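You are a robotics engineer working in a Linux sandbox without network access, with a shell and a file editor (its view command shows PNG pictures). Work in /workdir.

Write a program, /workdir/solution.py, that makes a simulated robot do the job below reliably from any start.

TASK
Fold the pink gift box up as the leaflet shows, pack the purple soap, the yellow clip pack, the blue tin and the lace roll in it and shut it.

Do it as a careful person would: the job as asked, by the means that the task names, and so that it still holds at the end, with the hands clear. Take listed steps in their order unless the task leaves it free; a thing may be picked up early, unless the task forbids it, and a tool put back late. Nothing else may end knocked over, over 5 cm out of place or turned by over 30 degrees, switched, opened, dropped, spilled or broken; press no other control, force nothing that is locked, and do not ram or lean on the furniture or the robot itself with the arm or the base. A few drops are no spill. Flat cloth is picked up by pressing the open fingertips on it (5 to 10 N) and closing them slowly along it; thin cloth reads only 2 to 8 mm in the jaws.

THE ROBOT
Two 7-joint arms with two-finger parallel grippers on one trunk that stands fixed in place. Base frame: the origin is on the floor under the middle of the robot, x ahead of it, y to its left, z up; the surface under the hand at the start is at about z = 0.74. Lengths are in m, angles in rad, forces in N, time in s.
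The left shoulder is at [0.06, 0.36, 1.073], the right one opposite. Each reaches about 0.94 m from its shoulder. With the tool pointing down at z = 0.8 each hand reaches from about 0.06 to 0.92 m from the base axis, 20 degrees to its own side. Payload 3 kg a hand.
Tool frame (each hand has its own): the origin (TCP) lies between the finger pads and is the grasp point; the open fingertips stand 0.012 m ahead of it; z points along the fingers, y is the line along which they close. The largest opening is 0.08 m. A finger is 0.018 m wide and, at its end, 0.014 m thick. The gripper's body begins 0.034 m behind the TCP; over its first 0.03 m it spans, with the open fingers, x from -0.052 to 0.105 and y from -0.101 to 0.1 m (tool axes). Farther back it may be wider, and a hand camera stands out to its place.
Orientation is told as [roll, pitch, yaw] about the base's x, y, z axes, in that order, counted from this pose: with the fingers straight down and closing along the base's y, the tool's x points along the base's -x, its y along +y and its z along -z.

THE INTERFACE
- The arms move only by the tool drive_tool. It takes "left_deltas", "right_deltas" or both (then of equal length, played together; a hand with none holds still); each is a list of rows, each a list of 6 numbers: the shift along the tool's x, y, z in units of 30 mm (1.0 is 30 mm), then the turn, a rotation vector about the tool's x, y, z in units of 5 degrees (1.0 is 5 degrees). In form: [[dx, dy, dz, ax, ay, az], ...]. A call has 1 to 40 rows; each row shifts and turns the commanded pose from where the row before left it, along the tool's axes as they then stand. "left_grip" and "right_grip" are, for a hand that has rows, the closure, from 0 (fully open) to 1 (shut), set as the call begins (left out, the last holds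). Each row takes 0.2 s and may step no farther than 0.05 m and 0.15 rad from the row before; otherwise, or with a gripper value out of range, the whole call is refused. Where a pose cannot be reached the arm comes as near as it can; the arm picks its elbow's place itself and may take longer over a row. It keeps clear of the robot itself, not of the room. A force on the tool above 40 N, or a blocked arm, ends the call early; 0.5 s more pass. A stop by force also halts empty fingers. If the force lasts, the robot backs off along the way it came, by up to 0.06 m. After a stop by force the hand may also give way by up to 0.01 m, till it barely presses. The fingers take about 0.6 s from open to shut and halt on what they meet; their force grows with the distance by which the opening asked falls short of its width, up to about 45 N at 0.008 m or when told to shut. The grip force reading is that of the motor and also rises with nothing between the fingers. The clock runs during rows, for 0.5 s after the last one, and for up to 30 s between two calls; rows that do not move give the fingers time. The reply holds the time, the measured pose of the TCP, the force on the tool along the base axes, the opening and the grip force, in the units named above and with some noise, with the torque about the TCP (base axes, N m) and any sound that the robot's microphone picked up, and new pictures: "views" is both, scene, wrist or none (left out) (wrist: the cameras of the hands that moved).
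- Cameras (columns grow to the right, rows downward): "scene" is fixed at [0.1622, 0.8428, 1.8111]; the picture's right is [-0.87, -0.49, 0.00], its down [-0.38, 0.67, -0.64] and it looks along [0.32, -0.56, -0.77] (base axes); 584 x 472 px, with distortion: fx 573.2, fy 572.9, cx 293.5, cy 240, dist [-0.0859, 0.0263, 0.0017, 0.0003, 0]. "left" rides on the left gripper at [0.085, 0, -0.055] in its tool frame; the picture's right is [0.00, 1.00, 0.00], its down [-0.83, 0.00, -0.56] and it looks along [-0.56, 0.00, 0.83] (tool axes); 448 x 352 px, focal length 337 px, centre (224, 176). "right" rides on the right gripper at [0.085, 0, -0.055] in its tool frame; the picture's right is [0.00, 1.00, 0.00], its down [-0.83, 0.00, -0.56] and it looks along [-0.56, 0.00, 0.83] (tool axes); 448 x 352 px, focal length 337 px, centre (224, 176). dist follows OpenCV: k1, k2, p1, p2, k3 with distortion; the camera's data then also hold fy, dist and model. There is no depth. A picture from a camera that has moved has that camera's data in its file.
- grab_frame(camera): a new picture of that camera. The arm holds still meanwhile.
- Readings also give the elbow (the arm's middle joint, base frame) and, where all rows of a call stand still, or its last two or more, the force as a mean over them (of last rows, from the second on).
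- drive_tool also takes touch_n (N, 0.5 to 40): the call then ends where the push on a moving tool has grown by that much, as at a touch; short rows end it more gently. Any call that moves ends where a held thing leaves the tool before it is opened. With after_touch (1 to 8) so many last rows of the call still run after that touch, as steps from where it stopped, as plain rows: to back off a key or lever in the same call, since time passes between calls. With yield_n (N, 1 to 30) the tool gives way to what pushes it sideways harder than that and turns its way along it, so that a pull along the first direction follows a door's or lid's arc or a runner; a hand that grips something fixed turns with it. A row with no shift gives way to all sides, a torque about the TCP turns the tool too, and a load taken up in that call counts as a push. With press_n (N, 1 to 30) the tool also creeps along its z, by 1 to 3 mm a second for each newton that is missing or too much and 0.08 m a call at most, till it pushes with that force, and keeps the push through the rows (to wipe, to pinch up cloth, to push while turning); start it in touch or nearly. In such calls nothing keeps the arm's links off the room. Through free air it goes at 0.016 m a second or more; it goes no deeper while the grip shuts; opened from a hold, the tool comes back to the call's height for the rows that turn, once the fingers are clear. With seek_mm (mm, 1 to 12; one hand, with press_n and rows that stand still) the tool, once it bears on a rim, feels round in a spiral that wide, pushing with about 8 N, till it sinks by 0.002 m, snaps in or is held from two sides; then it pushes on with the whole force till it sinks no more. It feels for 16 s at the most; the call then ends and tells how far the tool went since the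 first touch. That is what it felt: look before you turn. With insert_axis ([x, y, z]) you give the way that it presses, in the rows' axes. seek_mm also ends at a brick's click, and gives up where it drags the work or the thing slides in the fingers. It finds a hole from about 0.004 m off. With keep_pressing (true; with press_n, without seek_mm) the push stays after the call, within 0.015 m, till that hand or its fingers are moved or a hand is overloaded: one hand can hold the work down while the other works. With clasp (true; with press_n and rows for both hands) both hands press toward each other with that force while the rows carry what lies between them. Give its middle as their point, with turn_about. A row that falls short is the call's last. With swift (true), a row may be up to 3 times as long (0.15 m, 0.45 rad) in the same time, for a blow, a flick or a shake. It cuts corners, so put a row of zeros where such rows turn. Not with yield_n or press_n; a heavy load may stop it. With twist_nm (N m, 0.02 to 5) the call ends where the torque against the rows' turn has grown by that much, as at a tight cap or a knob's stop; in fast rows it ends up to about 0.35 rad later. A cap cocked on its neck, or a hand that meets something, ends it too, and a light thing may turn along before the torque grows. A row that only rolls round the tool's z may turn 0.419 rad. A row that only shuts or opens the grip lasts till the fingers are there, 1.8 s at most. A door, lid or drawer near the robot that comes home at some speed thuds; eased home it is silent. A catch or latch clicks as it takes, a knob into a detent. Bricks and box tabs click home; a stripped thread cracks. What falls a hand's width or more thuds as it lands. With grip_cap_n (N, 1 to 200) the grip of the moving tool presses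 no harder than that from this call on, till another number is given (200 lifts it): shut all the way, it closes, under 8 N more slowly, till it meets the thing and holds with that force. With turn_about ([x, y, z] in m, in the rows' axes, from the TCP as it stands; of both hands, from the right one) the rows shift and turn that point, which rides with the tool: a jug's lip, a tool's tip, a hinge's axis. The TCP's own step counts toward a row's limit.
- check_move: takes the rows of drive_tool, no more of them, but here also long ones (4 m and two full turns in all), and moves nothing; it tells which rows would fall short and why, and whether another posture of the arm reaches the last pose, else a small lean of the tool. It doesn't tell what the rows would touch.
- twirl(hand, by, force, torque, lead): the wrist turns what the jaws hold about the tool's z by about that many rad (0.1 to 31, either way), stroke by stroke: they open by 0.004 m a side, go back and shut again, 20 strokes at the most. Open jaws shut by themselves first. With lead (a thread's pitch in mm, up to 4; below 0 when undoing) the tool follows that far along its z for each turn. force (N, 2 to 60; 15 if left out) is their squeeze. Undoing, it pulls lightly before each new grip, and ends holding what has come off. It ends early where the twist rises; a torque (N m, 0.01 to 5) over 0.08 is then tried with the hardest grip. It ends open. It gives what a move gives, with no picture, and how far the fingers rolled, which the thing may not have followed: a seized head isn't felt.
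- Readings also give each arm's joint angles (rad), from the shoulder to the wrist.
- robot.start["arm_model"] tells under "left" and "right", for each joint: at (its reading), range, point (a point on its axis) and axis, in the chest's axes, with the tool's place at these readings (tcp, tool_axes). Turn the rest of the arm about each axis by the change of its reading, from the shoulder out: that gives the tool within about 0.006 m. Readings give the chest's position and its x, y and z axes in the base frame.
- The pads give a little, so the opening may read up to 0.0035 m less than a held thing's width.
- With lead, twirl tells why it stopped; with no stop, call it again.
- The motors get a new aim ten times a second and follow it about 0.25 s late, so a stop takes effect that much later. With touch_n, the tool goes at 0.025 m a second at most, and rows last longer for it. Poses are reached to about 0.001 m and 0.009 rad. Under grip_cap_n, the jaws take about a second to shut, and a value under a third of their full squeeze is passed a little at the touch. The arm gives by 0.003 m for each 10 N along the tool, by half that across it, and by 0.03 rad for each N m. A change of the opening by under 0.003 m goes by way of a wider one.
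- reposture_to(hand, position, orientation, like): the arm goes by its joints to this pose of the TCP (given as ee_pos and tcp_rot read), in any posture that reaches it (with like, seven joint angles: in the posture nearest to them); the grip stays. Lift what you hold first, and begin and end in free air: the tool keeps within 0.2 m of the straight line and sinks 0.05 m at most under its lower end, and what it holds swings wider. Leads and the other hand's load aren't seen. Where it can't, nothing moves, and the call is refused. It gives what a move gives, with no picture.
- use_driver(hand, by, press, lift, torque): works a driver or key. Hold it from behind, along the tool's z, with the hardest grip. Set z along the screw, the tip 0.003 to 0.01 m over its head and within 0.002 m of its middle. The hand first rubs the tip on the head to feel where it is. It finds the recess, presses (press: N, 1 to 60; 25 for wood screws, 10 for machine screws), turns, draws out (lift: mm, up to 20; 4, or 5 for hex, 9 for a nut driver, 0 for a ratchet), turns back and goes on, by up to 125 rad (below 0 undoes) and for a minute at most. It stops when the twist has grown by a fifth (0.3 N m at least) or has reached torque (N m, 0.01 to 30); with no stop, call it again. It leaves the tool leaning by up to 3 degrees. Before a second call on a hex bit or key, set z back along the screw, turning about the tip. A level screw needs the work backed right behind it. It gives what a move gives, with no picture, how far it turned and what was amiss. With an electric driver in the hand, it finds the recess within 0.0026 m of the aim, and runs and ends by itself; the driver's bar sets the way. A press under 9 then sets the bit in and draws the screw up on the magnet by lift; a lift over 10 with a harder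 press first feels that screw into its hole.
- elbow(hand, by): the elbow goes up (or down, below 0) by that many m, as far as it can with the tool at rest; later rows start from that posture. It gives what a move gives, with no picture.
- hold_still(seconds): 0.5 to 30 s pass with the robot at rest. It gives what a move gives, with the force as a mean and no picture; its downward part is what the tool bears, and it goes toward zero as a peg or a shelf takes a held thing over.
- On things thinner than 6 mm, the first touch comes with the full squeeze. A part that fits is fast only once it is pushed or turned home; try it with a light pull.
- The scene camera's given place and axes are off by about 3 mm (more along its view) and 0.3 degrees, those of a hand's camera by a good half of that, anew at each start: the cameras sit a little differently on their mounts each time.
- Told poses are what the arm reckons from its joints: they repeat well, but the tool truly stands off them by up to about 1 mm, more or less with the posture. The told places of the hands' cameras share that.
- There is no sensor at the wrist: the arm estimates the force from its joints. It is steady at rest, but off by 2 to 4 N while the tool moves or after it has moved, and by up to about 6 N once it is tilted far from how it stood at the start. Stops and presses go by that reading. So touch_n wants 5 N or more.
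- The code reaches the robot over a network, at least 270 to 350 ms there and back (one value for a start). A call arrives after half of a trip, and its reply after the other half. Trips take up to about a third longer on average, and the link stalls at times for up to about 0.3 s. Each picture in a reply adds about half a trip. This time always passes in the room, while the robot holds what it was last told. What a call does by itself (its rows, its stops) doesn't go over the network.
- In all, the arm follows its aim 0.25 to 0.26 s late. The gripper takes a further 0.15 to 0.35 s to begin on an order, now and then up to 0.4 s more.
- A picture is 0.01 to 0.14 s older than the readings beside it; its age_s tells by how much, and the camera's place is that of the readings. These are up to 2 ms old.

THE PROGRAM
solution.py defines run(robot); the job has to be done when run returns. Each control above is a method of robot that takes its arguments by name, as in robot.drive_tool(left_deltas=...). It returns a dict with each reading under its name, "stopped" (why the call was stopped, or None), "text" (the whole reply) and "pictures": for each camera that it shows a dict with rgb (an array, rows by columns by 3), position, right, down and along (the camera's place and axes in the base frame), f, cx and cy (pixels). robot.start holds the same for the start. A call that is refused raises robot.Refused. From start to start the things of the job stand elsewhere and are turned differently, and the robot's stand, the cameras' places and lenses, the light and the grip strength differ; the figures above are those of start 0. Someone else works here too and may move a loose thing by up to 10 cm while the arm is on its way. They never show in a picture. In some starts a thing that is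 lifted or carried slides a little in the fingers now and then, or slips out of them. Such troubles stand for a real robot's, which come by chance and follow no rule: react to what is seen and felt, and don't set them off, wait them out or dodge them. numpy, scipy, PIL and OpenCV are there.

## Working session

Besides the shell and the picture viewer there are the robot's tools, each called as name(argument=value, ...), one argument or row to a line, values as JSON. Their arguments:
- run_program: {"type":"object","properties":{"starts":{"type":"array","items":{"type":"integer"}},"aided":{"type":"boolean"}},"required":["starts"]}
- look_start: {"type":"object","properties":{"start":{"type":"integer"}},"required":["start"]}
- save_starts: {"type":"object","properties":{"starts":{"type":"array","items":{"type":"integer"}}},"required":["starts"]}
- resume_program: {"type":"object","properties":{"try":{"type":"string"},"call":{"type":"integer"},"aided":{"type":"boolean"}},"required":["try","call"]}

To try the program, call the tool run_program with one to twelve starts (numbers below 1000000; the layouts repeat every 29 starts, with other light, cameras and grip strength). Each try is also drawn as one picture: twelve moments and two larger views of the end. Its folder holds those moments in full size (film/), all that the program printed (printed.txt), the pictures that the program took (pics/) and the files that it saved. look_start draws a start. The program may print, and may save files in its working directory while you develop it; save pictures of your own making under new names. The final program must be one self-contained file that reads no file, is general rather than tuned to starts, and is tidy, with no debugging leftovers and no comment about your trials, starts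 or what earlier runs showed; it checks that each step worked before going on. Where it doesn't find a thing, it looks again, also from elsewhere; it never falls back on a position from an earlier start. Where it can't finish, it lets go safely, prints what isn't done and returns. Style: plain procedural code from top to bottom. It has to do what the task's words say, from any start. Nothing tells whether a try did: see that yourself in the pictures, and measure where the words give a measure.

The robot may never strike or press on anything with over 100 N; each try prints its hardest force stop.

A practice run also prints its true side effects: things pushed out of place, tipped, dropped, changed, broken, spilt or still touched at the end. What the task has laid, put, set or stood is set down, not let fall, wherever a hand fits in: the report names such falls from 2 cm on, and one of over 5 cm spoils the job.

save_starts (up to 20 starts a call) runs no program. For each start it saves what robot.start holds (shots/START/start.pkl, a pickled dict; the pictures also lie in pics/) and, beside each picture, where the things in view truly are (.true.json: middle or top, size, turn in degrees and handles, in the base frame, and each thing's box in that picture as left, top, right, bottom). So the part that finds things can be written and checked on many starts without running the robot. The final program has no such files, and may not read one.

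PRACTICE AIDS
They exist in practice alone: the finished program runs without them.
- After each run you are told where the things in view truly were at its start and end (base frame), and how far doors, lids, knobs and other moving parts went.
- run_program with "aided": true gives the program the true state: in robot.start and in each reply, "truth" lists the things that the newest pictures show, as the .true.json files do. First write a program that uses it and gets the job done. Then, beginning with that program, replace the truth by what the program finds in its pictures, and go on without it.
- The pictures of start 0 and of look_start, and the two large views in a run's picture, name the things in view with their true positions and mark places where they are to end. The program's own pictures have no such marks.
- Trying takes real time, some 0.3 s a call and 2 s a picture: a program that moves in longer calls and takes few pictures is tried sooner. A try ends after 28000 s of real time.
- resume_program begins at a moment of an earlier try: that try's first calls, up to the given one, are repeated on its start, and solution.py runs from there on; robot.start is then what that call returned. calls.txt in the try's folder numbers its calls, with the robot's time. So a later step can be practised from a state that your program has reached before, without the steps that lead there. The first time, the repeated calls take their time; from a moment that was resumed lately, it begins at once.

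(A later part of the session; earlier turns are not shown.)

run_program(
  starts=[51,53,56,59,62,130],
  aided=true,
)

```text
start 51: the program ran to its end; ended at 1080 s after 381 calls; force stops 0; side effects: none; picture: runs/093_start51/film.png
truly, at the start (base frame, m): pink gift box middle [0.644, 0.156, 0.741], turned -30.0 degrees; purple soap middle [0.64, -0.241, 0.757], turned 173.0 degrees; pink gift box inside top [0.644, 0.157, 0.743], turned -30.0 degrees; yellow clip pack middle [0.557, -0.231, 0.756], turned 173.0 degrees; blue tin middle [0.568, -0.141, 0.757], turned 173.0 degrees; lace roll middle [0.651, -0.151, 0.757], turned 173.0 degrees; pink gift box left side middle [0.543, 0.213, 0.741], turned to 0.0 degrees (shut 90.0, open 0.0); pink gift box left back ear middle [0.587, 0.292, 0.741], turned to 0.0 degrees (shut 90.0, open 0.0); board of goods middle [0.603, -0.193, 0.744], turned 173.0 degrees; pink gift box back wall middle [0.689, 0.235, 0.741], turned to -0.0 degrees (shut 90.0, open 0.0); pink gift box left front ear middle [0.497, 0.132, 0.741], turned to -0.0 degrees (shut 90.0, open 0.0); pink gift box front wall middle [0.599, 0.076, 0.741], turned to -0.0 degrees (shut 90.0, open 0.0); pink gift box left lid wing middle [0.641, 0.364, 0.741], turned to 0.0 degrees (shut 90.0, open 0.0); pink gift box wall top middle [0.585, 0.052, 0.741], turned to -0.0 degrees (shut 90.0, open 0.0); pink gift box lid middle [0.731, 0.31, 0.741], turned to -0.0 degrees (shut 90.0, open 0.0); pink gift box inner wall middle [0.571, 0.028, 0.741], turned to -0.0 degrees (shut 90.0, open 0.0)
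truly, at the end (base frame, m): pink gift box middle [0.481, 0.083, 0.741], turned -70.0 degrees; pink gift box left lid wing middle [0.452, 0.166, 0.773], turned to 87.7 degrees (shut 90.0, open 0.0); pink gift box right lid wing middle [0.513, 0.002, 0.773], turned to 87.8 degrees (shut 90.0, open 0.0); pink gift box left side middle [0.449, 0.17, 0.766], turned to 89.1 degrees (shut 90.0, open 0.0); pink gift box right side middle [0.513, -0.002, 0.766], turned to 89.9 degrees (shut 90.0, open 0.0); pink gift box left back ear middle [0.518, 0.166, 0.766], turned to 90.0 degrees (shut 90.0, open 0.0); pink gift box right front ear middle [0.444, 0.003, 0.766], turned to 89.6 degrees (shut 90.0, open 0.0); pink gift box wall top middle [0.422, 0.061, 0.791], turned to 84.8 degrees (shut 90.0, open 0.0); pink gift box lid middle [0.486, 0.085, 0.791], turned to 89.0 degrees (shut 90.0, open 0.0); pink gift box lid flap middle [0.429, 0.064, 0.771], turned to 92.1 degrees (shut 90.0, open 0.0); pink gift box inner wall middle [0.425, 0.063, 0.767], turned to 94.4 degrees (shut 90.0, open 0.0); pink gift box back wall middle [0.544, 0.106, 0.766], turned to 90.5 degrees (shut 90.0, open 0.0); pink gift box front wall middle [0.419, 0.06, 0.766], turned to 89.4 degrees (shut 90.0, open 0.0); board of goods middle [0.603, -0.193, 0.744], turned 173.0 degrees
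truly, parts that move: pink gift box left side turns from 90 (shut) to 0 (open) degrees: 0 at the start, 0 to 133.5 on the way, 89.1 at the end; pink gift box left back ear turns from 90 (shut) to 0 (open) degrees: 0 at the start, 0 to 151.8 on the way, 90 at the end; pink gift box back wall turns from 90 (shut) to 0 (open) degrees: -0 at the start, -0.6 to 90.5 on the way, 90.5 at the end; pink gift box left front ear turns from 90 (shut) to 0 (open) degrees: -0 at the start, -0.2 to 151.2 on the way, 89.6 at the end; pink gift box front wall turns from 90 (shut) to 0 (open) degrees: -0 at the start, -0 to 90.6 on the way, 89.4 at the end; pink gift box left lid wing turns from 90 (shut) to 0 (open) degrees: 0 at the start, 0 to 97.9 on the way, 87.7 at the end; pink gift box wall top turns from 90 (shut) to 0 (open) degrees: -0 at the start, -1.6 to 98.2 on the way, 84.8 at the end; pink gift box lid turns from 90 (shut) to 0 (open) degrees: -0 at the start, -0 to 89 on the way, 89 at the end
The box is folded, packed and shut.

start 53: the program ran to its end; ended at 1239 s after 448 calls; force stops 0; side effects: none; picture: runs/093_start53/film.png
truly, at the start (base frame, m): pink gift box middle [0.532, 0.219, 0.741], turned 179.0 degrees; purple soap middle [0.727, -0.292, 0.757], turned 165.0 degrees; pink gift box inside top [0.532, 0.217, 0.743], turned 179.0 degrees; yellow clip pack middle [0.646, -0.271, 0.756], turned 165.0 degrees; blue tin middle [0.669, -0.183, 0.757], turned 165.0 degrees; lace roll middle [0.75, -0.204, 0.757], turned 165.0 degrees; pink gift box front wall middle [0.534, 0.31, 0.741], turned to -0.0 degrees (shut 90.0, open 0.0); pink gift box left side middle [0.648, 0.217, 0.741], turned to 0.0 degrees (shut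 90.0, open 0.0); pink gift box wall top middle [0.534, 0.338, 0.741], turned to -0.0 degrees (shut 90.0, open 0.0); pink gift box left front ear middle [0.65, 0.309, 0.741], turned to -0.0 degrees (shut 90.0, open 0.0); pink gift box inner wall middle [0.535, 0.366, 0.741], turned to -0.0 degrees (shut 90.0, open 0.0); pink gift box back wall middle [0.53, 0.128, 0.741], turned to -0.0 degrees (shut 90.0, open 0.0); pink gift box left back ear middle [0.646, 0.126, 0.741], turned to 0.0 degrees (shut 90.0, open 0.0); pink gift box right side middle [0.416, 0.222, 0.741], turned to 0.0 degrees (shut 90.0, open 0.0); pink gift box right front ear middle [0.418, 0.314, 0.741], turned to -0.0 degrees (shut 90.0, open 0.0); board of goods middle [0.697, -0.24, 0.744], turned 165.0 degrees
truly, at the end (base frame, m): pink gift box middle [0.477, 0.083, 0.741], turned -70.0 degrees; pink gift box inside top [0.479, 0.084, 0.743], turned -70.0 degrees; pink gift box left lid wing middle [0.449, 0.166, 0.772], turned to 87.7 degrees (shut 90.0, open 0.0); pink gift box right lid wing middle [0.509, 0.001, 0.772], turned to 87.7 degrees (shut 90.0, open 0.0); pink gift box left side middle [0.446, 0.169, 0.766], turned to 89.2 degrees (shut 90.0, open 0.0); pink gift box right side middle [0.509, -0.003, 0.766], turned to 89.2 degrees (shut 90.0, open 0.0); pink gift box left back ear middle [0.515, 0.165, 0.766], turned to 90.0 degrees (shut 90.0, open 0.0); pink gift box right front ear middle [0.44, 0.003, 0.766], turned to 89.6 degrees (shut 90.0, open 0.0); pink gift box wall top middle [0.418, 0.061, 0.791], turned to 80.6 degrees (shut 90.0, open 0.0); pink gift box lid middle [0.482, 0.085, 0.79], turned to 89.5 degrees (shut 90.0, open 0.0); pink gift box lid flap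 middle [0.425, 0.064, 0.77], turned to 91.8 degrees (shut 90.0, open 0.0); pink gift box back wall middle [0.54, 0.106, 0.766], turned to 90.5 degrees (shut 90.0, open 0.0); pink gift box inner wall middle [0.421, 0.063, 0.767], turned to 98.4 degrees (shut 90.0, open 0.0); pink gift box front wall middle [0.415, 0.06, 0.766], turned to 89.5 degrees (shut 90.0, open 0.0); board of goods middle [0.697, -0.24, 0.744], turned 165.0 degrees
truly, parts that move: pink gift box front wall turns from 90 (shut) to 0 (open) degrees: -0 at the start, -0.1 to 91.2 on the way, 89.5 at the end; pink gift box left side turns from 90 (shut) to 0 (open) degrees: 0 at the start, 0 to 134.2 on the way, 89.2 at the end; pink gift box wall top turns from 90 (shut) to 0 (open) degrees: -0 at the start, -0 to 81.8 on the way, 80.6 at the end; pink gift box left front ear turns from 90 (shut) to 0 (open) degrees: -0 at the start, -0.1 to 152.1 on the way, 89.6 at the end; pink gift box inner wall turns from 90 (shut) to 0 (open) degrees: -0 at the start, -0 to 124.4 on the way, 98.4 at the end; pink gift box back wall turns from 90 (shut) to 0 (open) degrees: -0 at the start, -0.8 to 90.5 on the way, 90.5 at the end; pink gift box left back ear turns from 90 (shut) to 0 (open) degrees: 0 at the start, -0.2 to 150.8 on the way, 90 at the end; pink gift box right side turns from 90 (shut) to 0 (open) degrees: 0 at the start, 0 to 135.3 on the way, 89.2 at the end
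yellow clip pack: a finger came down on something
The box is folded, packed and shut.

start 56: the program ran to its end; ended at 1141 s after 411 calls; force stops 0; side effects: none; picture: runs/093_start56/film.png
truly, at the start (base frame, m): pink gift box middle [0.516, 0.239, 0.741], turned -86.0 degrees; purple soap middle [0.473, -0.082, 0.757], turned 15.0 degrees; yellow clip pack middle [0.554, -0.061, 0.756], turned 15.0 degrees; blue tin middle [0.577, -0.149, 0.757], turned 15.0 degrees; lace roll middle [0.495, -0.17, 0.757], turned 15.0 degrees; pink gift box left back ear middle [0.599, 0.361, 0.741], turned to 0.0 degrees (shut 90.0, open 0.0); pink gift box left side middle [0.508, 0.355, 0.741], turned to 0.0 degrees (shut 90.0, open 0.0); board of goods middle [0.524, -0.113, 0.744], turned 15.0 degrees; pink gift box left lid wing middle [0.689, 0.357, 0.741], turned to 0.0 degrees (shut 90.0, open 0.0); pink gift box back wall middle [0.607, 0.245, 0.741], turned to -0.0 degrees (shut 90.0, open 0.0); pink gift box lid middle [0.693, 0.252, 0.741], turned to -0.0 degrees (shut 90.0, open 0.0); pink gift box left front ear middle [0.416, 0.348, 0.741], turned to -0.0 degrees (shut 90.0, open 0.0); pink gift box front wall middle [0.425, 0.233, 0.741], turned to -0.0 degrees (shut 90.0, open 0.0); pink gift box wall top middle [0.398, 0.231, 0.741], turned to -0.0 degrees (shut 90.0, open 0.0); pink gift box lid flap middle [0.775, 0.257, 0.741], turned to 0.0 degrees (shut 90.0, open 0.0); pink gift box right back ear middle [0.615, 0.13, 0.741], turned to 0.0 degrees (shut 90.0, open 0.0)
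truly, at the end (base frame, m): pink gift box middle [0.48, 0.103, 0.741], turned -71.0 degrees; pink gift box left lid wing middle [0.453, 0.187, 0.772], turned to 87.8 degrees (shut 90.0, open 0.0); pink gift box right lid wing middle [0.511, 0.021, 0.772], turned to 87.8 degrees (shut 90.0, open 0.0); pink gift box left side middle [0.45, 0.19, 0.766], turned to 89.5 degrees (shut 90.0, open 0.0); pink gift box right side middle [0.511, 0.017, 0.766], turned to 89.6 degrees (shut 90.0, open 0.0); pink gift box left back ear middle [0.518, 0.185, 0.766], turned to 90.0 degrees (shut 90.0, open 0.0); pink gift box right front ear middle [0.441, 0.024, 0.766], turned to 89.6 degrees (shut 90.0, open 0.0); board of goods middle [0.524, -0.113, 0.744], turned 15.0 degrees; pink gift box wall top middle [0.42, 0.082, 0.791], turned to 84.9 degrees (shut 90.0, open 0.0); pink gift box lid middle [0.484, 0.105, 0.79], turned to 89.8 degrees (shut 90.0, open 0.0); pink gift box lid flap middle [0.427, 0.085, 0.77], turned to 91.2 degrees (shut 90.0, open 0.0); pink gift box back wall middle [0.543, 0.126, 0.766], turned to 90.5 degrees (shut 90.0, open 0.0); pink gift box inner wall middle [0.424, 0.084, 0.767], turned to 94.2 degrees (shut 90.0, open 0.0); pink gift box front wall middle [0.417, 0.081, 0.766], turned to 89.4 degrees (shut 90.0, open 0.0)
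truly, parts that move: pink gift box left back ear turns from 90 (shut) to 0 (open) degrees: 0 at the start, -4.3 to 150.4 on the way, 90 at the end; pink gift box left side turns from 90 (shut) to 0 (open) degrees: 0 at the start, 0 to 136.6 on the way, 89.5 at the end; pink gift box left lid wing turns from 90 (shut) to 0 (open) degrees: 0 at the start, 0 to 96.6 on the way, 87.8 at the end; pink gift box back wall turns from 90 (shut) to 0 (open) degrees: -0 at the start, -0.5 to 90.5 on the way, 90.5 at the end; pink gift box lid turns from 90 (shut) to 0 (open) degrees: -0 at the start, -0.1 to 89.8 on the way, 89.8 at the end; pink gift box left front ear turns from 90 (shut) to 0 (open) degrees: -0 at the start, -4.3 to 150.8 on the way, 89.6 at the end; pink gift box front wall turns from 90 (shut) to 0 (open) degrees: -0 at the start, -0.1 to 90.5 on the way, 89.4 at the end; pink gift box wall top turns from 90 (shut) to 0 (open) degrees: -0 at the start, -0 to 98.2 on the way, 84.9 at the end
blue tin: a finger came down on something
The box is folded, packed and shut.

start 59: the program ran to its end; ended at 1125 s after 392 calls; force stops 0; side effects: none; picture: runs/093_start59/film.png
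truly, at the start (base frame, m): pink gift box middle [0.549, 0.064, 0.741], turned -19.0 degrees; purple soap middle [0.709, -0.2, 0.757], turned -38.0 degrees; pink gift box inside top [0.55, 0.065, 0.743], turned -19.0 degrees; yellow clip pack middle [0.776, -0.252, 0.756], turned -38.0 degrees; blue tin middle [0.72, -0.323, 0.757], turned -38.0 degrees; lace roll middle [0.653, -0.272, 0.757], turned -38.0 degrees; pink gift box right back ear middle [0.688, 0.111, 0.741], turned to 0.0 degrees (shut 90.0, open 0.0); pink gift box right lid wing middle [0.708, 0.199, 0.741], turned to 0.0 degrees (shut 90.0, open 0.0); pink gift box back wall middle [0.579, 0.15, 0.741], turned to -0.0 degrees (shut 90.0, open 0.0); pink gift box lid middle [0.607, 0.231, 0.741], turned to -0.0 degrees (shut 90.0, open 0.0); pink gift box right side middle [0.659, 0.025, 0.741], turned to 0.0 degrees (shut 90.0, open 0.0); box leaflet middle [0.918, 0.103, 0.873], turned -94.0 degrees; pink gift box lid flap middle [0.634, 0.308, 0.741], turned to 0.0 degrees (shut 90.0, open 0.0); pink gift box left lid wing middle [0.509, 0.268, 0.741], turned to 0.0 degrees (shut 90.0, open 0.0); pink gift box left back ear middle [0.469, 0.188, 0.741], turned to 0.0 degrees (shut 90.0, open 0.0); pink gift box right front ear middle [0.628, -0.062, 0.741], turned to -0.0 degrees (shut 90.0, open 0.0)
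truly, at the end (base frame, m): pink gift box middle [0.48, 0.09, 0.741], turned -71.0 degrees; pink gift box left lid wing middle [0.452, 0.173, 0.772], turned to 87.7 degrees (shut 90.0, open 0.0); pink gift box right lid wing middle [0.51, 0.007, 0.772], turned to 87.8 degrees (shut 90.0, open 0.0); pink gift box left side middle [0.449, 0.176, 0.766], turned to 89.1 degrees (shut 90.0, open 0.0); pink gift box right side middle [0.51, 0.003, 0.766], turned to 89.8 degrees (shut 90.0, open 0.0); pink gift box left back ear middle [0.518, 0.171, 0.766], turned to 90.0 degrees (shut 90.0, open 0.0); pink gift box right front ear middle [0.44, 0.01, 0.766], turned to 89.6 degrees (shut 90.0, open 0.0); pink gift box wall top middle [0.42, 0.069, 0.791], turned to 84.5 degrees (shut 90.0, open 0.0); pink gift box lid middle [0.484, 0.091, 0.791], turned to 89.4 degrees (shut 90.0, open 0.0); pink gift box lid flap middle [0.426, 0.071, 0.771], turned to 91.8 degrees (shut 90.0, open 0.0); pink gift box inner wall middle [0.423, 0.07, 0.767], turned to 94.6 degrees (shut 90.0, open 0.0); pink gift box front wall middle [0.416, 0.068, 0.766], turned to 89.4 degrees (shut 90.0, open 0.0); pink gift box back wall middle [0.542, 0.111, 0.766], turned to 90.5 degrees (shut 90.0, open 0.0); board of goods middle [0.716, -0.26, 0.744], turned -38.0 degrees
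truly, parts that move: pink gift box right back ear turns from 90 (shut) to 0 (open) degrees: 0 at the start, -1.6 to 151.9 on the way, 90 at the end; pink gift box right lid wing turns from 90 (shut) to 0 (open) degrees: 0 at the start, 0 to 97.6 on the way, 87.8 at the end; pink gift box back wall turns from 90 (shut) to 0 (open) degrees: -0 at the start, -0.6 to 90.5 on the way, 90.5 at the end; pink gift box lid turns from 90 (shut) to 0 (open) degrees: -0 at the start, -0 to 89.4 on the way, 89.4 at the end; pink gift box right side turns from 90 (shut) to 0 (open) degrees: 0 at the start, 0 to 135.1 on the way, 89.8 at the end; pink gift box lid flap turns from 90 (shut) to 0 (open) degrees: 0 at the start, 0 to 154.3 on the way, 91.8 at the end; pink gift box left lid wing turns from 90 (shut) to 0 (open) degrees: 0 at the start, 0 to 93.5 on the way, 87.7 at the end; pink gift box left back ear turns from 90 (shut) to 0 (open) degrees: 0 at the start, -0.5 to 154.7 on the way, 90 at the end
The box is folded, packed and shut.

start 62: the program ran to its end; ended at 1124 s after 410 calls; force stops 0; side effects: none; picture: runs/093_start62/film.png
truly, at the start (base frame, m): pink gift box middle [0.569, 0.196, 0.741], turned 85.0 degrees; purple soap middle [0.542, -0.148, 0.757], turned 39.0 degrees; pink gift box inside top [0.568, 0.196, 0.743], turned 85.0 degrees; yellow clip pack middle [0.608, -0.095, 0.756], turned 39.0 degrees; blue tin middle [0.665, -0.166, 0.757], turned 39.0 degrees; lace roll middle [0.6, -0.219, 0.757], turned 39.0 degrees; board of goods middle [0.602, -0.155, 0.744], turned 39.0 degrees; pink gift box back wall middle [0.478, 0.205, 0.741], turned to -0.0 degrees (shut 90.0, open 0.0); pink gift box right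 back ear middle [0.49, 0.32, 0.741], turned to 0.0 degrees (shut 90.0, open 0.0); pink gift box lid middle [0.393, 0.213, 0.741], turned to -0.0 degrees (shut 90.0, open 0.0); pink gift box right side middle [0.58, 0.312, 0.741], turned to 0.0 degrees (shut 90.0, open 0.0); pink gift box right lid wing middle [0.4, 0.318, 0.741], turned to 0.0 degrees (shut 90.0, open 0.0); pink gift box left back ear middle [0.468, 0.089, 0.741], turned to 0.0 degrees (shut 90.0, open 0.0); pink gift box left side middle [0.558, 0.081, 0.741], turned to 0.0 degrees (shut 90.0, open 0.0); pink gift box left lid wing middle [0.38, 0.109, 0.741], turned to 0.0 degrees (shut 90.0, open 0.0); pink gift box front wall middle [0.66, 0.187, 0.741], turned to -0.0 degrees (shut 90.0, open 0.0)
truly, at the end (base frame, m): pink gift box middle [0.464, 0.086, 0.741], turned -71.0 degrees; pink gift box left lid wing middle [0.436, 0.17, 0.772], turned to 87.8 degrees (shut 90.0, open 0.0); pink gift box right lid wing middle [0.494, 0.004, 0.772], turned to 87.8 degrees (shut 90.0, open 0.0); pink gift box right side middle [0.494, 0.0, 0.766], turned to 89.5 degrees (shut 90.0, open 0.0); pink gift box left side middle [0.433, 0.173, 0.766], turned to 89.6 degrees (shut 90.0, open 0.0); pink gift box right front ear middle [0.424, 0.006, 0.766], turned to 89.6 degrees (shut 90.0, open 0.0); pink gift box left back ear middle [0.502, 0.168, 0.766], turned to 90.0 degrees (shut 90.0, open 0.0); pink gift box wall top middle [0.404, 0.065, 0.791], turned to 85.4 degrees (shut 90.0, open 0.0); pink gift box lid middle [0.468, 0.088, 0.791], turned to 89.4 degrees (shut 90.0, open 0.0); pink gift box lid flap middle [0.41, 0.068, 0.771], turned to 91.5 degrees (shut 90.0, open 0.0); pink gift box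 inner wall middle [0.407, 0.067, 0.767], turned to 93.8 degrees (shut 90.0, open 0.0); pink gift box front wall middle [0.4, 0.064, 0.766], turned to 89.4 degrees (shut 90.0, open 0.0); pink gift box back wall middle [0.526, 0.108, 0.766], turned to 90.5 degrees (shut 90.0, open 0.0); board of goods middle [0.602, -0.155, 0.744], turned 39.0 degrees; box leaflet middle [0.867, 0.135, 0.873], turned -94.0 degrees
truly, parts that move: pink gift box back wall turns from 90 (shut) to 0 (open) degrees: -0 at the start, -0.8 to 90.5 on the way, 90.5 at the end; pink gift box right back ear turns from 90 (shut) to 0 (open) degrees: 0 at the start, -2.5 to 150.6 on the way, 89.5 at the end; pink gift box lid turns from 90 (shut) to 0 (open) degrees: -0 at the start, -0.1 to 89.4 on the way, 89.4 at the end; pink gift box right side turns from 90 (shut) to 0 (open) degrees: 0 at the start, -0.1 to 135.7 on the way, 89.5 at the end; pink gift box right lid wing turns from 90 (shut) to 0 (open) degrees: 0 at the start, 0 to 97.3 on the way, 87.8 at the end; pink gift box left back ear turns from 90 (shut) to 0 (open) degrees: 0 at the start, -3 to 149.6 on the way, 90 at the end; pink gift box left side turns from 90 (shut) to 0 (open) degrees: 0 at the start, 0 to 136 on the way, 89.6 at the end; pink gift box left lid wing turns from 90 (shut) to 0 (open) degrees: 0 at the start, 0 to 95.9 on the way, 87.8 at the end
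on the way to a look: the left arm fell short
The box is folded, packed and shut.

start 130: the program ran to its end; ended at 1184 s after 418 calls; force stops 0; side effects: none; picture: runs/093_start130/film.png
truly, at the start (base frame, m): pink gift box middle [0.483, 0.289, 0.741], turned 13.0 degrees; purple soap middle [0.627, -0.072, 0.757], turned 70.0 degrees; pink gift box inside top [0.483, 0.29, 0.743], turned 13.0 degrees; yellow clip pack middle [0.656, 0.007, 0.756], turned 70.0 degrees; blue tin middle [0.741, -0.025, 0.757], turned 70.0 degrees; lace roll middle [0.712, -0.104, 0.757], turned 70.0 degrees; pink gift box left side middle [0.37, 0.263, 0.741], turned to 0.0 degrees (shut 90.0, open 0.0); pink gift box back wall middle [0.463, 0.378, 0.741], turned to -0.0 degrees (shut 90.0, open 0.0); pink gift box front wall middle [0.503, 0.2, 0.741], turned to -0.0 degrees (shut 90.0, open 0.0); pink gift box left back ear middle [0.35, 0.352, 0.741], turned to 0.0 degrees (shut 90.0, open 0.0); pink gift box wall top middle [0.509, 0.172, 0.741], turned to -0.0 degrees (shut 90.0, open 0.0); pink gift box left front ear middle [0.39, 0.173, 0.741], turned to -0.0 degrees (shut 90.0, open 0.0); pink gift box right side middle [0.597, 0.314, 0.741], turned to 0.0 degrees (shut 90.0, open 0.0); pink gift box inner wall middle [0.515, 0.146, 0.741], turned to -0.0 degrees (shut 90.0, open 0.0); pink gift box right back ear middle [0.577, 0.403, 0.741], turned to 0.0 degrees (shut 90.0, open 0.0); pink gift box lid middle [0.445, 0.462, 0.741], turned to -0.0 degrees (shut 90.0, open 0.0)
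truly, at the end (base frame, m): pink gift box middle [0.512, 0.122, 0.741], turned -60.0 degrees; pink gift box left back ear middle [0.534, 0.209, 0.766], turned to 90.5 degrees (shut 90.0, open 0.0); pink gift box left lid wing middle [0.47, 0.199, 0.772], turned to 87.8 degrees (shut 90.0, open 0.0); pink gift box right lid wing middle [0.557, 0.047, 0.772], turned to 87.8 degrees (shut 90.0, open 0.0); pink gift box left side middle [0.466, 0.202, 0.766], turned to 89.5 degrees (shut 90.0, open 0.0); pink gift box right side middle [0.557, 0.042, 0.766], turned to 89.7 degrees (shut 90.0, open 0.0); pink gift box wall top middle [0.457, 0.09, 0.791], turned to 84.4 degrees (shut 90.0, open 0.0); pink gift box lid middle [0.516, 0.124, 0.79], turned to 89.6 degrees (shut 90.0, open 0.0); pink gift box lid flap middle [0.463, 0.094, 0.77], turned to 90.9 degrees (shut 90.0, open 0.0); pink gift box inner wall middle [0.46, 0.092, 0.767], turned to 94.7 degrees (shut 90.0, open 0.0); pink gift box front wall middle [0.454, 0.089, 0.766], turned to 89.4 degrees (shut 90.0, open 0.0); pink gift box back wall middle [0.569, 0.155, 0.766], turned to 90.5 degrees (shut 90.0, open 0.0); board of goods middle [0.682, -0.048, 0.744], turned 70.0 degrees; box leaflet middle [0.918, 0.233, 0.873], turned -90.0 degrees
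truly, parts that move: pink gift box left side turns from 90 (shut) to 0 (open) degrees: 0 at the start, 0 to 134.3 on the way, 89.5 at the end; pink gift box back wall turns from 90 (shut) to 0 (open) degrees: -0 at the start, -0.7 to 90.5 on the way, 90.5 at the end; pink gift box front wall turns from 90 (shut) to 0 (open) degrees: -0 at the start, -0.1 to 90.5 on the way, 89.4 at the end; pink gift box left back ear turns from 90 (shut) to 0 (open) degrees: 0 at the start, -0.3 to 155.5 on the way, 90.5 at the end; pink gift box wall top turns from 90 (shut) to 0 (open) degrees: -0 at the start, -0 to 98.2 on the way, 84.4 at the end; pink gift box left front ear turns from 90 (shut) to 0 (open) degrees: -0 at the start, -0.3 to 151.1 on the way, 89.6 at the end; pink gift box right side turns from 90 (shut) to 0 (open) degrees: 0 at the start, 0 to 135.5 on the way, 89.7 at the end; pink gift box inner wall turns from 90 (shut) to 0 (open) degrees: -0 at the start, -0 to 104.1 on the way, 94.7 at the end
The box is folded, packed and shut.
```

```bash
cd /workdir; for d in runs/093_*; do echo == $d; tail -n 16 $d/log.txt | grep -v "o80 r\[\|CHECK" | cut -c1-170; done; for s in 53 51; do grep -B12 -A1 "FW=" runs/093_start$s/log.txt | head -n 44 | cut -c1-170; done; ls runs/093_start53/ck_*
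```

```text
== runs/093_start130
397 t=1132 l[-117.6  -38.   121.6] F[-1  1 -1] o34 r[117.2 -38.7 121. ] F[ 2 -2  0] o34 | WT=84 L=64 LF=91 box[  0.9 -36.9] -0
  look v64 c399 t=1140 at[510,122,-60] mm=0.000 err[0.4,0.5,-0.3] IW=99/95 BW=90/89 L=63/64 LF=93/91 RW=88/88 LW=87/88
403 t=1147 l[  0.5 -37.2 154.9] F[-1  0  2] o40 r[ 282.6 -230.6  260.4] F[0 1 0] o80
404 t=1149 l[  0.5 -31.7 113.9] F[-1  0  3] o40 | WT=84 BW=89 L=64 LF=91 box[ 0.2 -0.6] 0
406 t=1155 l[  0.5 -32.1  77.5] F[ 1 -2  3] o40 | WT=84 BW=88 L=70 LF=105 box[-0.1  0.7] 0
408 t=1158 l[  0.3 -36.1  67.3] F[ 1 -2  5] o40 | WT=84 BW=90 L=76 LF=99 box[0.4 1.6] 0
410 t=1161 l[  0.5 -40.2  54.3] F[ 0 -1  3] o40 | WT=84 BW=90 L=90 LF=91 box[0.4 1.6] 0
412 t=1170 l[  0.5 -40.1  54.1] F[2 0 2] o40 r[ 282.5 -230.7  260.4] F[1 0 1] o80
413 t=1172 l[  0.  -40.2  64.5] F[-1  0  0] o40 | WT=84 BW=90 L=90 LF=91 box[0.4 1.6] 0
415 t=1174 l[ -0.4 -40.1 103.5] F[-1 -2  0] o40 | WT=84 BW=90 L=90 LF=91 box[0.4 1.6] 0
417 t=1180 l[ -0.2 -40.2 103.6] F[ 0 -1  2] o40 r[ 282.6 -230.7  260.4] F[1 0 0] o80
  look v66 c418 t=1183 at[512,122,-60] mm=0.000 err[0.0,0.2,-0.1] IW=99/95 BW=90/90 L=91/90 LF=93/91 RW=88/88 LW=88/88
!! The box is folded, packed and shut.
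== runs/093_start51
360 t=1029 l[-117.3  -38.4  121.9] F[0 1 0] o34 r[116.6 -38.9 120.7] F[-2  1  0] o34 | WT=85 L=66 LF=92 box[  1.6 -40.9] -0
  look v54 c362 t=1036 at[481,82,-70] mm=0.000 err[-0.4,-0.9,0.2] IW=99/94 BW=91/90 L=66/66 LF=92/92 RW=89/88 LW=88/87
366 t=1043 l[  0.8 -42.3 150. ] F[1 0 1] o40 r[ 326.9 -153.4  260. ] F[0 2 2] o80
367 t=1046 l[  0.3 -35.2 109.4] F[0 1 1] o40 | WT=85 BW=90 L=66 LF=92 box[-0.7  0.7] -0
369 t=1051 l[  0.4 -31.8  78.7] F[ 2 -2  2] o40 | WT=85 BW=90 L=68 LF=104 box[-0.4  1.6] -0
371 t=1054 l[  0.6 -35.5  67.8] F[1 0 4] o40 | WT=85 BW=90 L=75 LF=99 box[-0.4  1.6] -0
373 t=1056 l[  0.3 -40.5  55.4] F[0 1 4] o40 | WT=85 BW=90 L=89 LF=92 box[-0.7  0.7] -0
375 t=1066 l[  0.3 -40.3  54.9] F[1 0 3] o40 r[ 326.9 -153.7  260. ] F[1 1 2] o80
376 t=1068 l[ -0.1 -40.3  65.1] F[1 1 0] o40 | WT=85 BW=90 L=89 LF=92 box[-0.7  0.7] -0
378 t=1070 l[ -0.2 -39.8 103.6] F[1 1 1] o40 | WT=85 BW=90 L=89 LF=92 box[-0.7  0.7] -0
380 t=1076 l[ -0.1 -40.  103.5] F[1 2 1] o40 r[ 327.  -153.7  260. ] F[1 2 1] o80
  look v56 c381 t=1080 at[481,82,-70] mm=0.000 err[0.2,-0.6,0.2] IW=99/94 BW=90/90 L=90/89 LF=92/92 RW=88/88 LW=88/88
!! The box is folded, packed and shut.
== runs/093_start53
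427 t=1188 l[-117.1  -38.4  121.8] F[-2  0 -1] o34 r[117.1 -38.4 121.2] F[0 0 0] o34 | WT=81 L=68 LF=92 box[  4.  -38.7] -0
  look v60 c429 t=1195 at[477,82,-70] mm=0.000 err[1.9,-0.1,0.2] BW=92/90 L=66/68 LF=93/92 RW=87/87 LW=89/87
433 t=1203 l[  0.4 -43.5 148.8] F[ 0  0 -1] o40 r[ 328.4 -149.9  259.8] F[ 0 -1  0] o80
434 t=1205 l[  0.4 -36.5 108. ] F[-1  1  0] o40 | WT=81 BW=90 L=68 LF=92 box[-0.8 -1.7] -0
436 t=1210 l[  0.  -32.1  78.6] F[1 0 1] o40 | WT=81 BW=88 L=70 LF=102 box[-1.   0.5] -0
438 t=1213 l[  0.3 -35.3  67.6] F[0 0 1] o40 | WT=81 BW=90 L=76 LF=99 box[-1.   0.5] -0
440 t=1216 l[  0.5 -40.4  55.3] F[1 0 5] o40 | WT=81 BW=90 L=89 LF=92 box[-1.   0.5] -0
442 t=1225 l[  0.5 -40.4  54.8] F[1 1 4] o40 r[ 328.3 -150.1  259.8] F[ 0 -1  0] o80
443 t=1227 l[  0.3 -40.4  64.6] F[ 0  2 -2] o40 | WT=81 BW=90 L=90 LF=92 box[-1.   0.5] -0
445 t=1229 l[ -0.3 -40.3 103.2] F[-2  1 -2] o40 | WT=81 BW=90 L=90 LF=92 box[-1.   0.5] -0
447 t=1235 l[ -0.1 -40.6 103.3] F[-2  0 -2] o40 r[ 328.2 -150.1  259.8] F[ 0 -1  0] o80
  look v62 c448 t=1238 at[479,83,-70] mm=0.000 err[2.5,-0.3,0.2] BW=90/90 L=90/90 LF=93/92 RW=88/88 LW=88/88
!! The box is folded, packed and shut.
== runs/093_start56
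390 t=1091 l[-117.1  -38.6  120.7] F[-1 -1 -3] o34 r[117.  -38.6 121. ] F[0 3 1] o34 | WT=85 L=63 LF=91 box[  2.1 -39.9] -1
  look v62 c392 t=1098 at[478,102,-71] mm=0.000 err[1.1,-0.7,0.3] IW=99/94 BW=89/89 L=63/63 LF=92/91 RW=89/88 LW=88/88
396 t=1105 l[ -0.1 -34.4 156.1] F[-1 -1 -1] o40 r[ 330.3 -145.   260. ] F[0 2 0] o80
397 t=1107 l[  0.5 -30.1 115.6] F[-1 -1 -1] o40 | WT=85 BW=89 L=63 LF=91 box[-1.  -0.8] -0
399 t=1113 l[ -0.5 -30.6  77.5] F[-1 -1  0] o40 | WT=85 BW=89 L=70 LF=104 box[-1.   2.4] -0
401 t=1116 l[ -0.2 -34.8  66.7] F[-2 -1  0] o40 | WT=85 BW=90 L=76 LF=99 box[-0.7  3.3] -0
403 t=1118 l[  0.  -39.7  54.3] F[-1  1  3] o40 | WT=85 BW=90 L=90 LF=91 box[-1.   2.4] -0
405 t=1128 l[  0.1 -39.8  54. ] F[-1  1  2] o40 r[ 330.6 -145.3  260. ] F[1 1 1] o80
406 t=1129 l[ -0.4 -40.   64.5] F[ 0  0 -2] o40 | WT=85 BW=90 L=90 LF=91 box[-0.1  2. ] -0
408 t=1131 l[ -0.5 -40.1 103.2] F[ 2 -1 -2] o40 | WT=85 BW=90 L=90 LF=91 box[-0.1  2. ] -0
410 t=1137 l[ -0.5 -40.  103.1] F[ 1 -1 -2] o40 r[ 330.5 -145.1  260. ] F[1 1 1] o80
  look v64 c411 t=1141 at[481,103,-71] mm=0.000 err[0.8,0.1,0.4] IW=99/94 BW=89/90 L=92/90 LF=92/91 RW=88/88 LW=88/88
!! The box is folded, packed and shut.
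== runs/093_start59
371 t=1073 l[-116.8  -37.8  120.6] F[ 1 -1  0] o34 r[116.4 -38.9 120.7] F[-2  2 -2] o34 | WT=84 L=65 LF=92 box[ -4.3 -40.4] -1
  look v58 c373 t=1080 at[478,89,-71] mm=0.000 err[0.5,0.0,0.3] IW=99/95 BW=90/90 L=64/65 LF=92/92 RW=88/88 LW=88/87
377 t=1088 l[  0.1 -38.9 152.6] F[ 0 -1  1] o40 r[ 330.2 -146.1  260. ] F[-1  1  0] o80
378 t=1090 l[ -0.  -33.1 112.7] F[0 1 1] o40 | WT=84 BW=90 L=65 LF=92 box[-0.1 -0.4] -0
380 t=1097 l[  0.4 -32.4  78.2] F[-1 -2  1] o40 | WT=84 BW=89 L=69 LF=103 box[-0.7  0.8] -0
382 t=1100 l[  0.2 -36.2  67. ] F[-2  0  3] o40 | WT=84 BW=90 L=76 LF=99 box[-0.4  1.8] -0
384 t=1102 l[  0.2 -40.1  54.8] F[0 0 3] o40 | WT=84 BW=90 L=89 LF=92 box[-0.7  0.8] -0
386 t=1112 l[  0.2 -40.1  54.6] F[ 0 -1  3] o40 r[ 330.1 -145.7  259.9] F[-2  1  0] o80
387 t=1113 l[  0.  -40.1  64.4] F[-1 -1  0] o40 | WT=84 BW=90 L=89 LF=92 box[-0.4  1.8] -0
389 t=1115 l[ -0.3 -39.7 103.5] F[-1 -1  0] o40 | WT=84 BW=90 L=89 LF=92 box[-0.4  1.8] -0
391 t=1122 l[ -0.1 -39.9 103.4] F[-1 -2  0] o40 r[ 330.1 -145.7  259.9] F[-1  1  0] o80
  look v60 c392 t=1125 at[480,90,-71] mm=0.000 err[0.1,-0.5,0.3] IW=99/95 BW=89/90 L=92/89 LF=92/92 RW=88/88 LW=88/88
!! The box is folded, packed and shut.
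== runs/093_start62
389 t=1074 l[-117.2  -38.8  121.7] F[-1  0 -1] o34 r[116.9 -38.8 121.2] F[0 0 0] o34 | WT=85 L=62 LF=92 box[  0.5 -40.2] -1
  look v60 c391 t=1081 at[462,87,-71] mm=0.000 err[-0.4,1.3,0.3] IW=99/94 BW=89/88 L=61/62 LF=93/92 RW=87/87 LW=88/88
395 t=1088 l[  0.2 -29.8 160.4] F[-1  1  1] o40 r[ 335.4 -129.8  259.6] F[ 1 -1  0] o80
396 t=1090 l[  0.1 -27.  119.8] F[-1  2  0] o40 | WT=85 BW=88 L=62 LF=92 box[ 1.3 -0. ] -0
398 t=1096 l[  0.  -30.7  78.3] F[-2  3  2] o40 | WT=85 BW=89 L=68 LF=105 box[2.  1.9] -0
400 t=1099 l[  0.7 -34.8  67.6] F[-1  2  3] o40 | WT=85 BW=90 L=75 LF=102 box[2.  1.9] -0
402 t=1102 l[  0.5 -40.2  54.6] F[0 2 2] o40 | WT=85 BW=90 L=89 LF=92 box[2.  1.9] -0
404 t=1111 l[  0.4 -40.2  54.4] F[0 1 1] o40 r[ 335.3 -130.   259.6] F[1 1 0] o80
405 t=1112 l[  0.3 -40.6  64.1] F[-1  2 -1] o40 | WT=85 BW=90 L=89 LF=92 box[2.  1.9] -0
407 t=1114 l[ -0.5 -39.5 103.3] F[-1  2 -1] o40 | WT=85 BW=90 L=89 LF=92 box[2.  1.9] -0
409 t=1121 l[ -0.2 -39.6 103.3] F[0 2 0] o40 r[ 335.3 -130.   259.5] F[1 0 0] o80
  look v62 c410 t=1124 at[462,88,-71] mm=0.004 err[-1.7,1.7,0.1] IW=99/94 BW=89/90 L=92/89 LF=93/92 RW=88/88 LW=88/88
!! The box is folded, packed and shut.
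185 t=534 l[-50.8 -63.    7.2] F[ 0  0 27] o9/9
186 t=536 l[-50.9 -63.1   7.1] F[-1  0 27] o9/9 r[91.1 30.8 31.2] F[-1  1  1] o3/37
187 t=538 l[-52.6 -64.4   7.1] F[1 1 5] o30 r[90.8 30.3 30.9] F[-2  0  0] o34
188 t=540 l[-51.8 -62.3  65.5] F[ 0  1 -3] o30 r[93.1 28.8 89.4] F[-2 -1  0] o34
189 t=542 l[-51.8 -50.1  65.4] F[ 0  0 -1] o5
190 t=545 l[-51.8 -49.2  51.3] F[-5  0 12] o5
191 t=546 l[-51.9 -49.   50.9] F[-1 -2 15] o5
192 t=548 l[-51.8 -49.2  50.8] F[-3  0 18] o5
193 t=550 l[-51.8 -49.2  50.9] F[ 1 -1 17] o5
194 t=552 l[-51.9 -49.1  50.8] F[ 0  0 17] o5 r[93.  28.8 89.5] F[-2 -1  0] o34
195 t=554 l[-54.5 -51.   76.2] F[-2  2 -3] o5
196 t=559 l[-167.5  141.2  217.2] F[ 0  0 -1] o80 r[165.6  70.1 219.7] F[-1  0  0] o80
  look v21 c196 t=559 at[516,70,-79] mm=0.000 err[1.8,-0.3,0.1] FW=89 WT=82/81 IW=52
right wing (call 196, real 629)
140 t=418 l[-51.8 -63.8  14.5] F[0 1 5] o9 q3=139/7
141 t=421 l[-51.5 -63.4   6.5] F[-1  0 15] o9 q3=140/7 heard: click, click
142 t=423 l[-51.  -63.2  10.9] F[0 0 1] o30 q3=139 r[92.  30.1 30.3] F[-1  2  0] o34
143 t=424 l[-51.9 -63.4  65. ] F[1 0 0] o30 q3=128 r[93.6 30.4 89.9] F[-1  1  0] o34
144 t=426 l[-51.4 -50.4  64.7] F[0 0 0] o5 q3=129
145 t=429 l[-51.4 -49.9  50.9] F[-1 -1 13] o5 q3=131
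146 t=431 l[-51.4 -50.   50.6] F[ 0 -1 16] o5 q3=131
147 t=434 l[-51.4 -50.   50.6] F[ 0  0 17] o5 q3=131 r[93.5 30.1 90.2] F[-1  2  0] o34
148 t=435 l[-52.5 -50.9  77.1] F[1 0 0] o5 q3=127
149 t=441 l[-170.3   93.   219.9] F[1 0 0] o80 q3=116 r[169.7  83.3 220.1] F[0 1 1] o80
150 UNWIND left [-108.  -23.  116.  119.   27.   54.  -97.] [ 10.  11.   1. 120.  -0.  49. -78.] None t=446
152 t=448 l[-170.7   93.   220. ] F[0 1 0] o80 r[169.6  83.2 220. ] F[-2  1  1] o80
  look v19 c152 t=448 at[532,73,-88] mm=0.000 err[-0.3,-0.2,-0.3] FW=89 WT=25 IW=100
right wing (call 152, real 507)
runs/093_start53/ck_0.pkl
runs/093_start53/ck_104.pkl
runs/093_start53/ck_116.pkl
runs/093_start53/ck_128.pkl
runs/093_start53/ck_196.pkl
runs/093_start53/ck_219.pkl
runs/093_start53/ck_242.pkl
runs/093_start53/ck_25.pkl
runs/093_start53/ck_252.pkl
runs/093_start53/ck_274.pkl
runs/093_start53/ck_285.pkl
runs/093_start53/ck_297.pkl
runs/093_start53/ck_298.pkl
runs/093_start53/ck_3.pkl
runs/093_start53/ck_320.pkl
runs/093_start53/ck_352.pkl
runs/093_start53/ck_365.pkl
runs/093_start53/ck_379.pkl
runs/093_start53/ck_394.pkl
runs/093_start53/ck_429.pkl
runs/093_start53/ck_448.pkl
runs/093_start53/ck_49.pkl
runs/093_start53/ck_59.pkl
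runs/093_start53/ck_80.pkl
runs/093_start53/ck_92.pkl
```

```bash
cd /workdir && awk '/^front wall/,/^right wing/' runs/093_start53/log.txt | cut -c1-150; for d in runs/088_* runs/091_* runs/093_*; do echo -n "${d#runs/}:$(awk '/^front wall/,/^right wing/' $d/log.txt | wc -l) "; done
```

```text
front wall (call 128, real 402)
129 CHECK 1.1s 26 every row is in reach
132 t=397 l[  14.5 -225.8   91. ] F[-2  0  0] o54 r[95.7 29.5 89.9] F[-2 -1  1] o40
133 t=399 r[95.5 30.4 30.2] F[-1 -2  1] o40
134 t=401 r[90.9 30.4 30.6] F[-2 -1  2] o3/37
135 t=403 l[  14.8 -187.4    9.4] F[-1  1  0] o54
136 t=405 l[  15.1 -187.1    5.3] F[-3 -1  6] o54
137 t=406 l[  14.4 -214.3   11. ] F[-2  1 -2] o54
138 t=410 l[  13.9 -207.3    4.2] F[-2 -6  0] o53
139 t=412 l[  13.8 -205.4    4. ] F[-3 -8  0] o53
140 t=414 l[  12.6 -203.7    4. ] F[-2 -9  1] o53
141 t=415 l[  11.9 -202.3    4.1] F[ -2 -10   1] o52
142 t=416 l[  11.  -201.6    4.1] F[ -2 -11  -1] o52
143 t=421 l[  11.6 -178.    44.3] F[-3 -9  5] o53
144 t=426 l[  11.7 -177.6   44.7] F[-3 -9  5] o53 r[93.4 35.4 33. ] F[1 9 2] o3/37
145 t=430 l[ -52.2 -218.6    5.7] F[-1  0  0] o54
146 t=433 l[ -52.4 -200.4   26.3] F[-1 -2 -1] o53
147 t=438 l[-52.4 -88.1  90.1] F[-2 -2  2] o54
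148 t=444 l[-52.4 -88.4  90.1] F[-1 -1  2] o54 r[91.6 30.6 30.4] F[1 1 0] o3/37
149 t=448 l[ -52.6 -186.1   57.6] F[-1  0 -1] o54
150 t=452 l[ -52.7 -103.9   75.9] F[-2 -3  0] o54
151 t=455 l[-51.9 -85.9  59.2] F[-3  1  8] o54
152 t=458 l[-51.9 -82.   56.3] F[-7 -4 25] o53
153 t=461 l[-51.5 -81.6  54.8] F[-6  0 21] o54 r[91.7 30.4 30.3] F[0 2 0] o3/37
154 t=464 l[-51.4 -57.5  43. ] F[-1  1  8] o54
155 t=466 l[-52.1 -54.1  40.5] F[-1  0  4] o31/5
156 t=469 l[-51.1 -53.8  18.2] F[ 0 -2  7] o30/4
157 t=471 l[-52.7 -59.2  16.6] F[ 0  3 -1] o22 STOP stopped in row 5 (left hand): the held thing left the tool; the commanded pose is now the measured
158 t=472 l[-51.8 -61.   14. ] F[-2  0  3] o17/6
159 t=474 l[-52.2 -64.3  14. ] F[-1  0  0] o9/37
160 t=476 l[-52.4 -64.5  14. ] F[-1  0  0] o9/9
161 t=479 l[-50.8 -64.4   9.2] F[-4 -5 17] o9/9
162 t=480 l[-50.7 -64.3   9.2] F[-4 -5 17] o9/8
163 t=482 l[-50.6 -64.3   9. ] F[-4 -3 24] o9/9
164 t=484 l[-50.6 -64.3   9. ] F[ 1  0 24] o9/9
165 t=485 l[-50.7 -64.5   8.6] F[-2 -3 29] o9/10
166 t=487 l[-50.8 -64.6   8.5] F[-1  1 26] o9/9
167 t=490 l[-50.9 -64.6   8.4] F[-1  1 26] o9/10 r[91.5 30.8 30.9] F[0 1 1] o3/37
168 t=494 l[-50.8 -64.3   9.3] F[-3  2  1] o12
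169 t=497 l[-52.3 -55.4  13.1] F[-2  0 -1] o30
170 t=500 l[-51.2 -55.    8.4] F[-6 -4 24] o31/5
171 t=501 l[-51.2 -55.    8.4] F[-6 -4 24] o31/5
172 t=503 l[-51.1 -54.9   8.1] F[-3 -3 28] o31/5
173 t=504 l[-51.1 -55.    8. ] F[ 2 -1 28] o31/5
174 t=506 l[-51.2 -54.8   7.9] F[-3 -1 32] o31/5
175 t=507 l[-51.2 -54.9   7.7] F[-1  0 31] o31/6
176 t=515 l[-51.1 -55.1   7. ] F[-1  0 29] o31/6
177 t=518 l[-53.  -61.4   8.5] F[-2 -2  1] o9/5 STOP stopped in row 10 (left hand): the held thing left the tool; the commanded pose is now the measur
178 t=520 l[-52.6 -59.4  13.5] F[-3 -1 -1] o16/3
179 t=522 l[-51.7 -63.4  13.7] F[-1  0  0] o9/37
180 t=524 l[-51.8 -63.2  13.7] F[-1 -1  0] o9/9
181 t=527 l[-50.8 -62.7   8. ] F[-3 -5 14] o9/9
182 t=528 l[-50.8 -62.7   8. ] F[-2 -5 14] o9/8
183 t=530 l[-50.7 -62.8   7.2] F[-4 -4 23] o9/10 heard: click, click
184 t=532 l[-50.7 -62.9   7.2] F[-2  0 25] o9/9
185 t=534 l[-50.8 -63.    7.2] F[ 0  0 27] o9/9
186 t=536 l[-50.9 -63.1   7.1] F[-1  0 27] o9/9 r[91.1 30.8 31.2] F[-1  1  1] o3/37
187 t=538 l[-52.6 -64.4   7.1] F[1 1 5] o30 r[90.8 30.3 30.9] F[-2  0  0] o34
188 t=540 l[-51.8 -62.3  65.5] F[ 0  1 -3] o30 r[93.1 28.8 89.4] F[-2 -1  0] o34
189 t=542 l[-51.8 -50.1  65.4] F[ 0  0 -1] o5
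190 t=545 l[-51.8 -49.2  51.3] F[-5  0 12] o5
191 t=546 l[-51.9 -49.   50.9] F[-1 -2 15] o5
192 t=548 l[-51.8 -49.2  50.8] F[-3  0 18] o5
193 t=550 l[-51.8 -49.2  50.9] F[ 1 -1 17] o5
194 t=552 l[-51.9 -49.1  50.8] F[ 0  0 17] o5 r[93.  28.8 89.5] F[-2 -1  0] o34
195 t=554 l[-54.5 -51.   76.2] F[-2  2 -3] o5
196 t=559 l[-167.5  141.2  217.2] F[ 0  0 -1] o80 r[165.6  70.1 219.7] F[-1  0  0] o80
  look v21 c196 t=559 at[516,70,-79] mm=0.000 err[1.8,-0.3,0.1] FW=89 WT=82/81 IW=52
right wing (call 196, real 629)
088_start29:37 088_start31:34 088_start35:36 088_start39:36 088_start40:55 088_start42:34 088_start46:35 088_start47:70 088_start48:37 088_start49:46 088_start50:38 088_start67:36 091_start113:47 091_start51:45 091_start52:47 091_start53:35 091_start54:37 091_start56:47 091_start57:49 091_start59:36 091_start61:46 091_start62:45 091_start63:37 091_start82:35 093_start130:53 093_start51:44 093_start53:69 093_start56:53 093_start59:41 093_start62:52 
```

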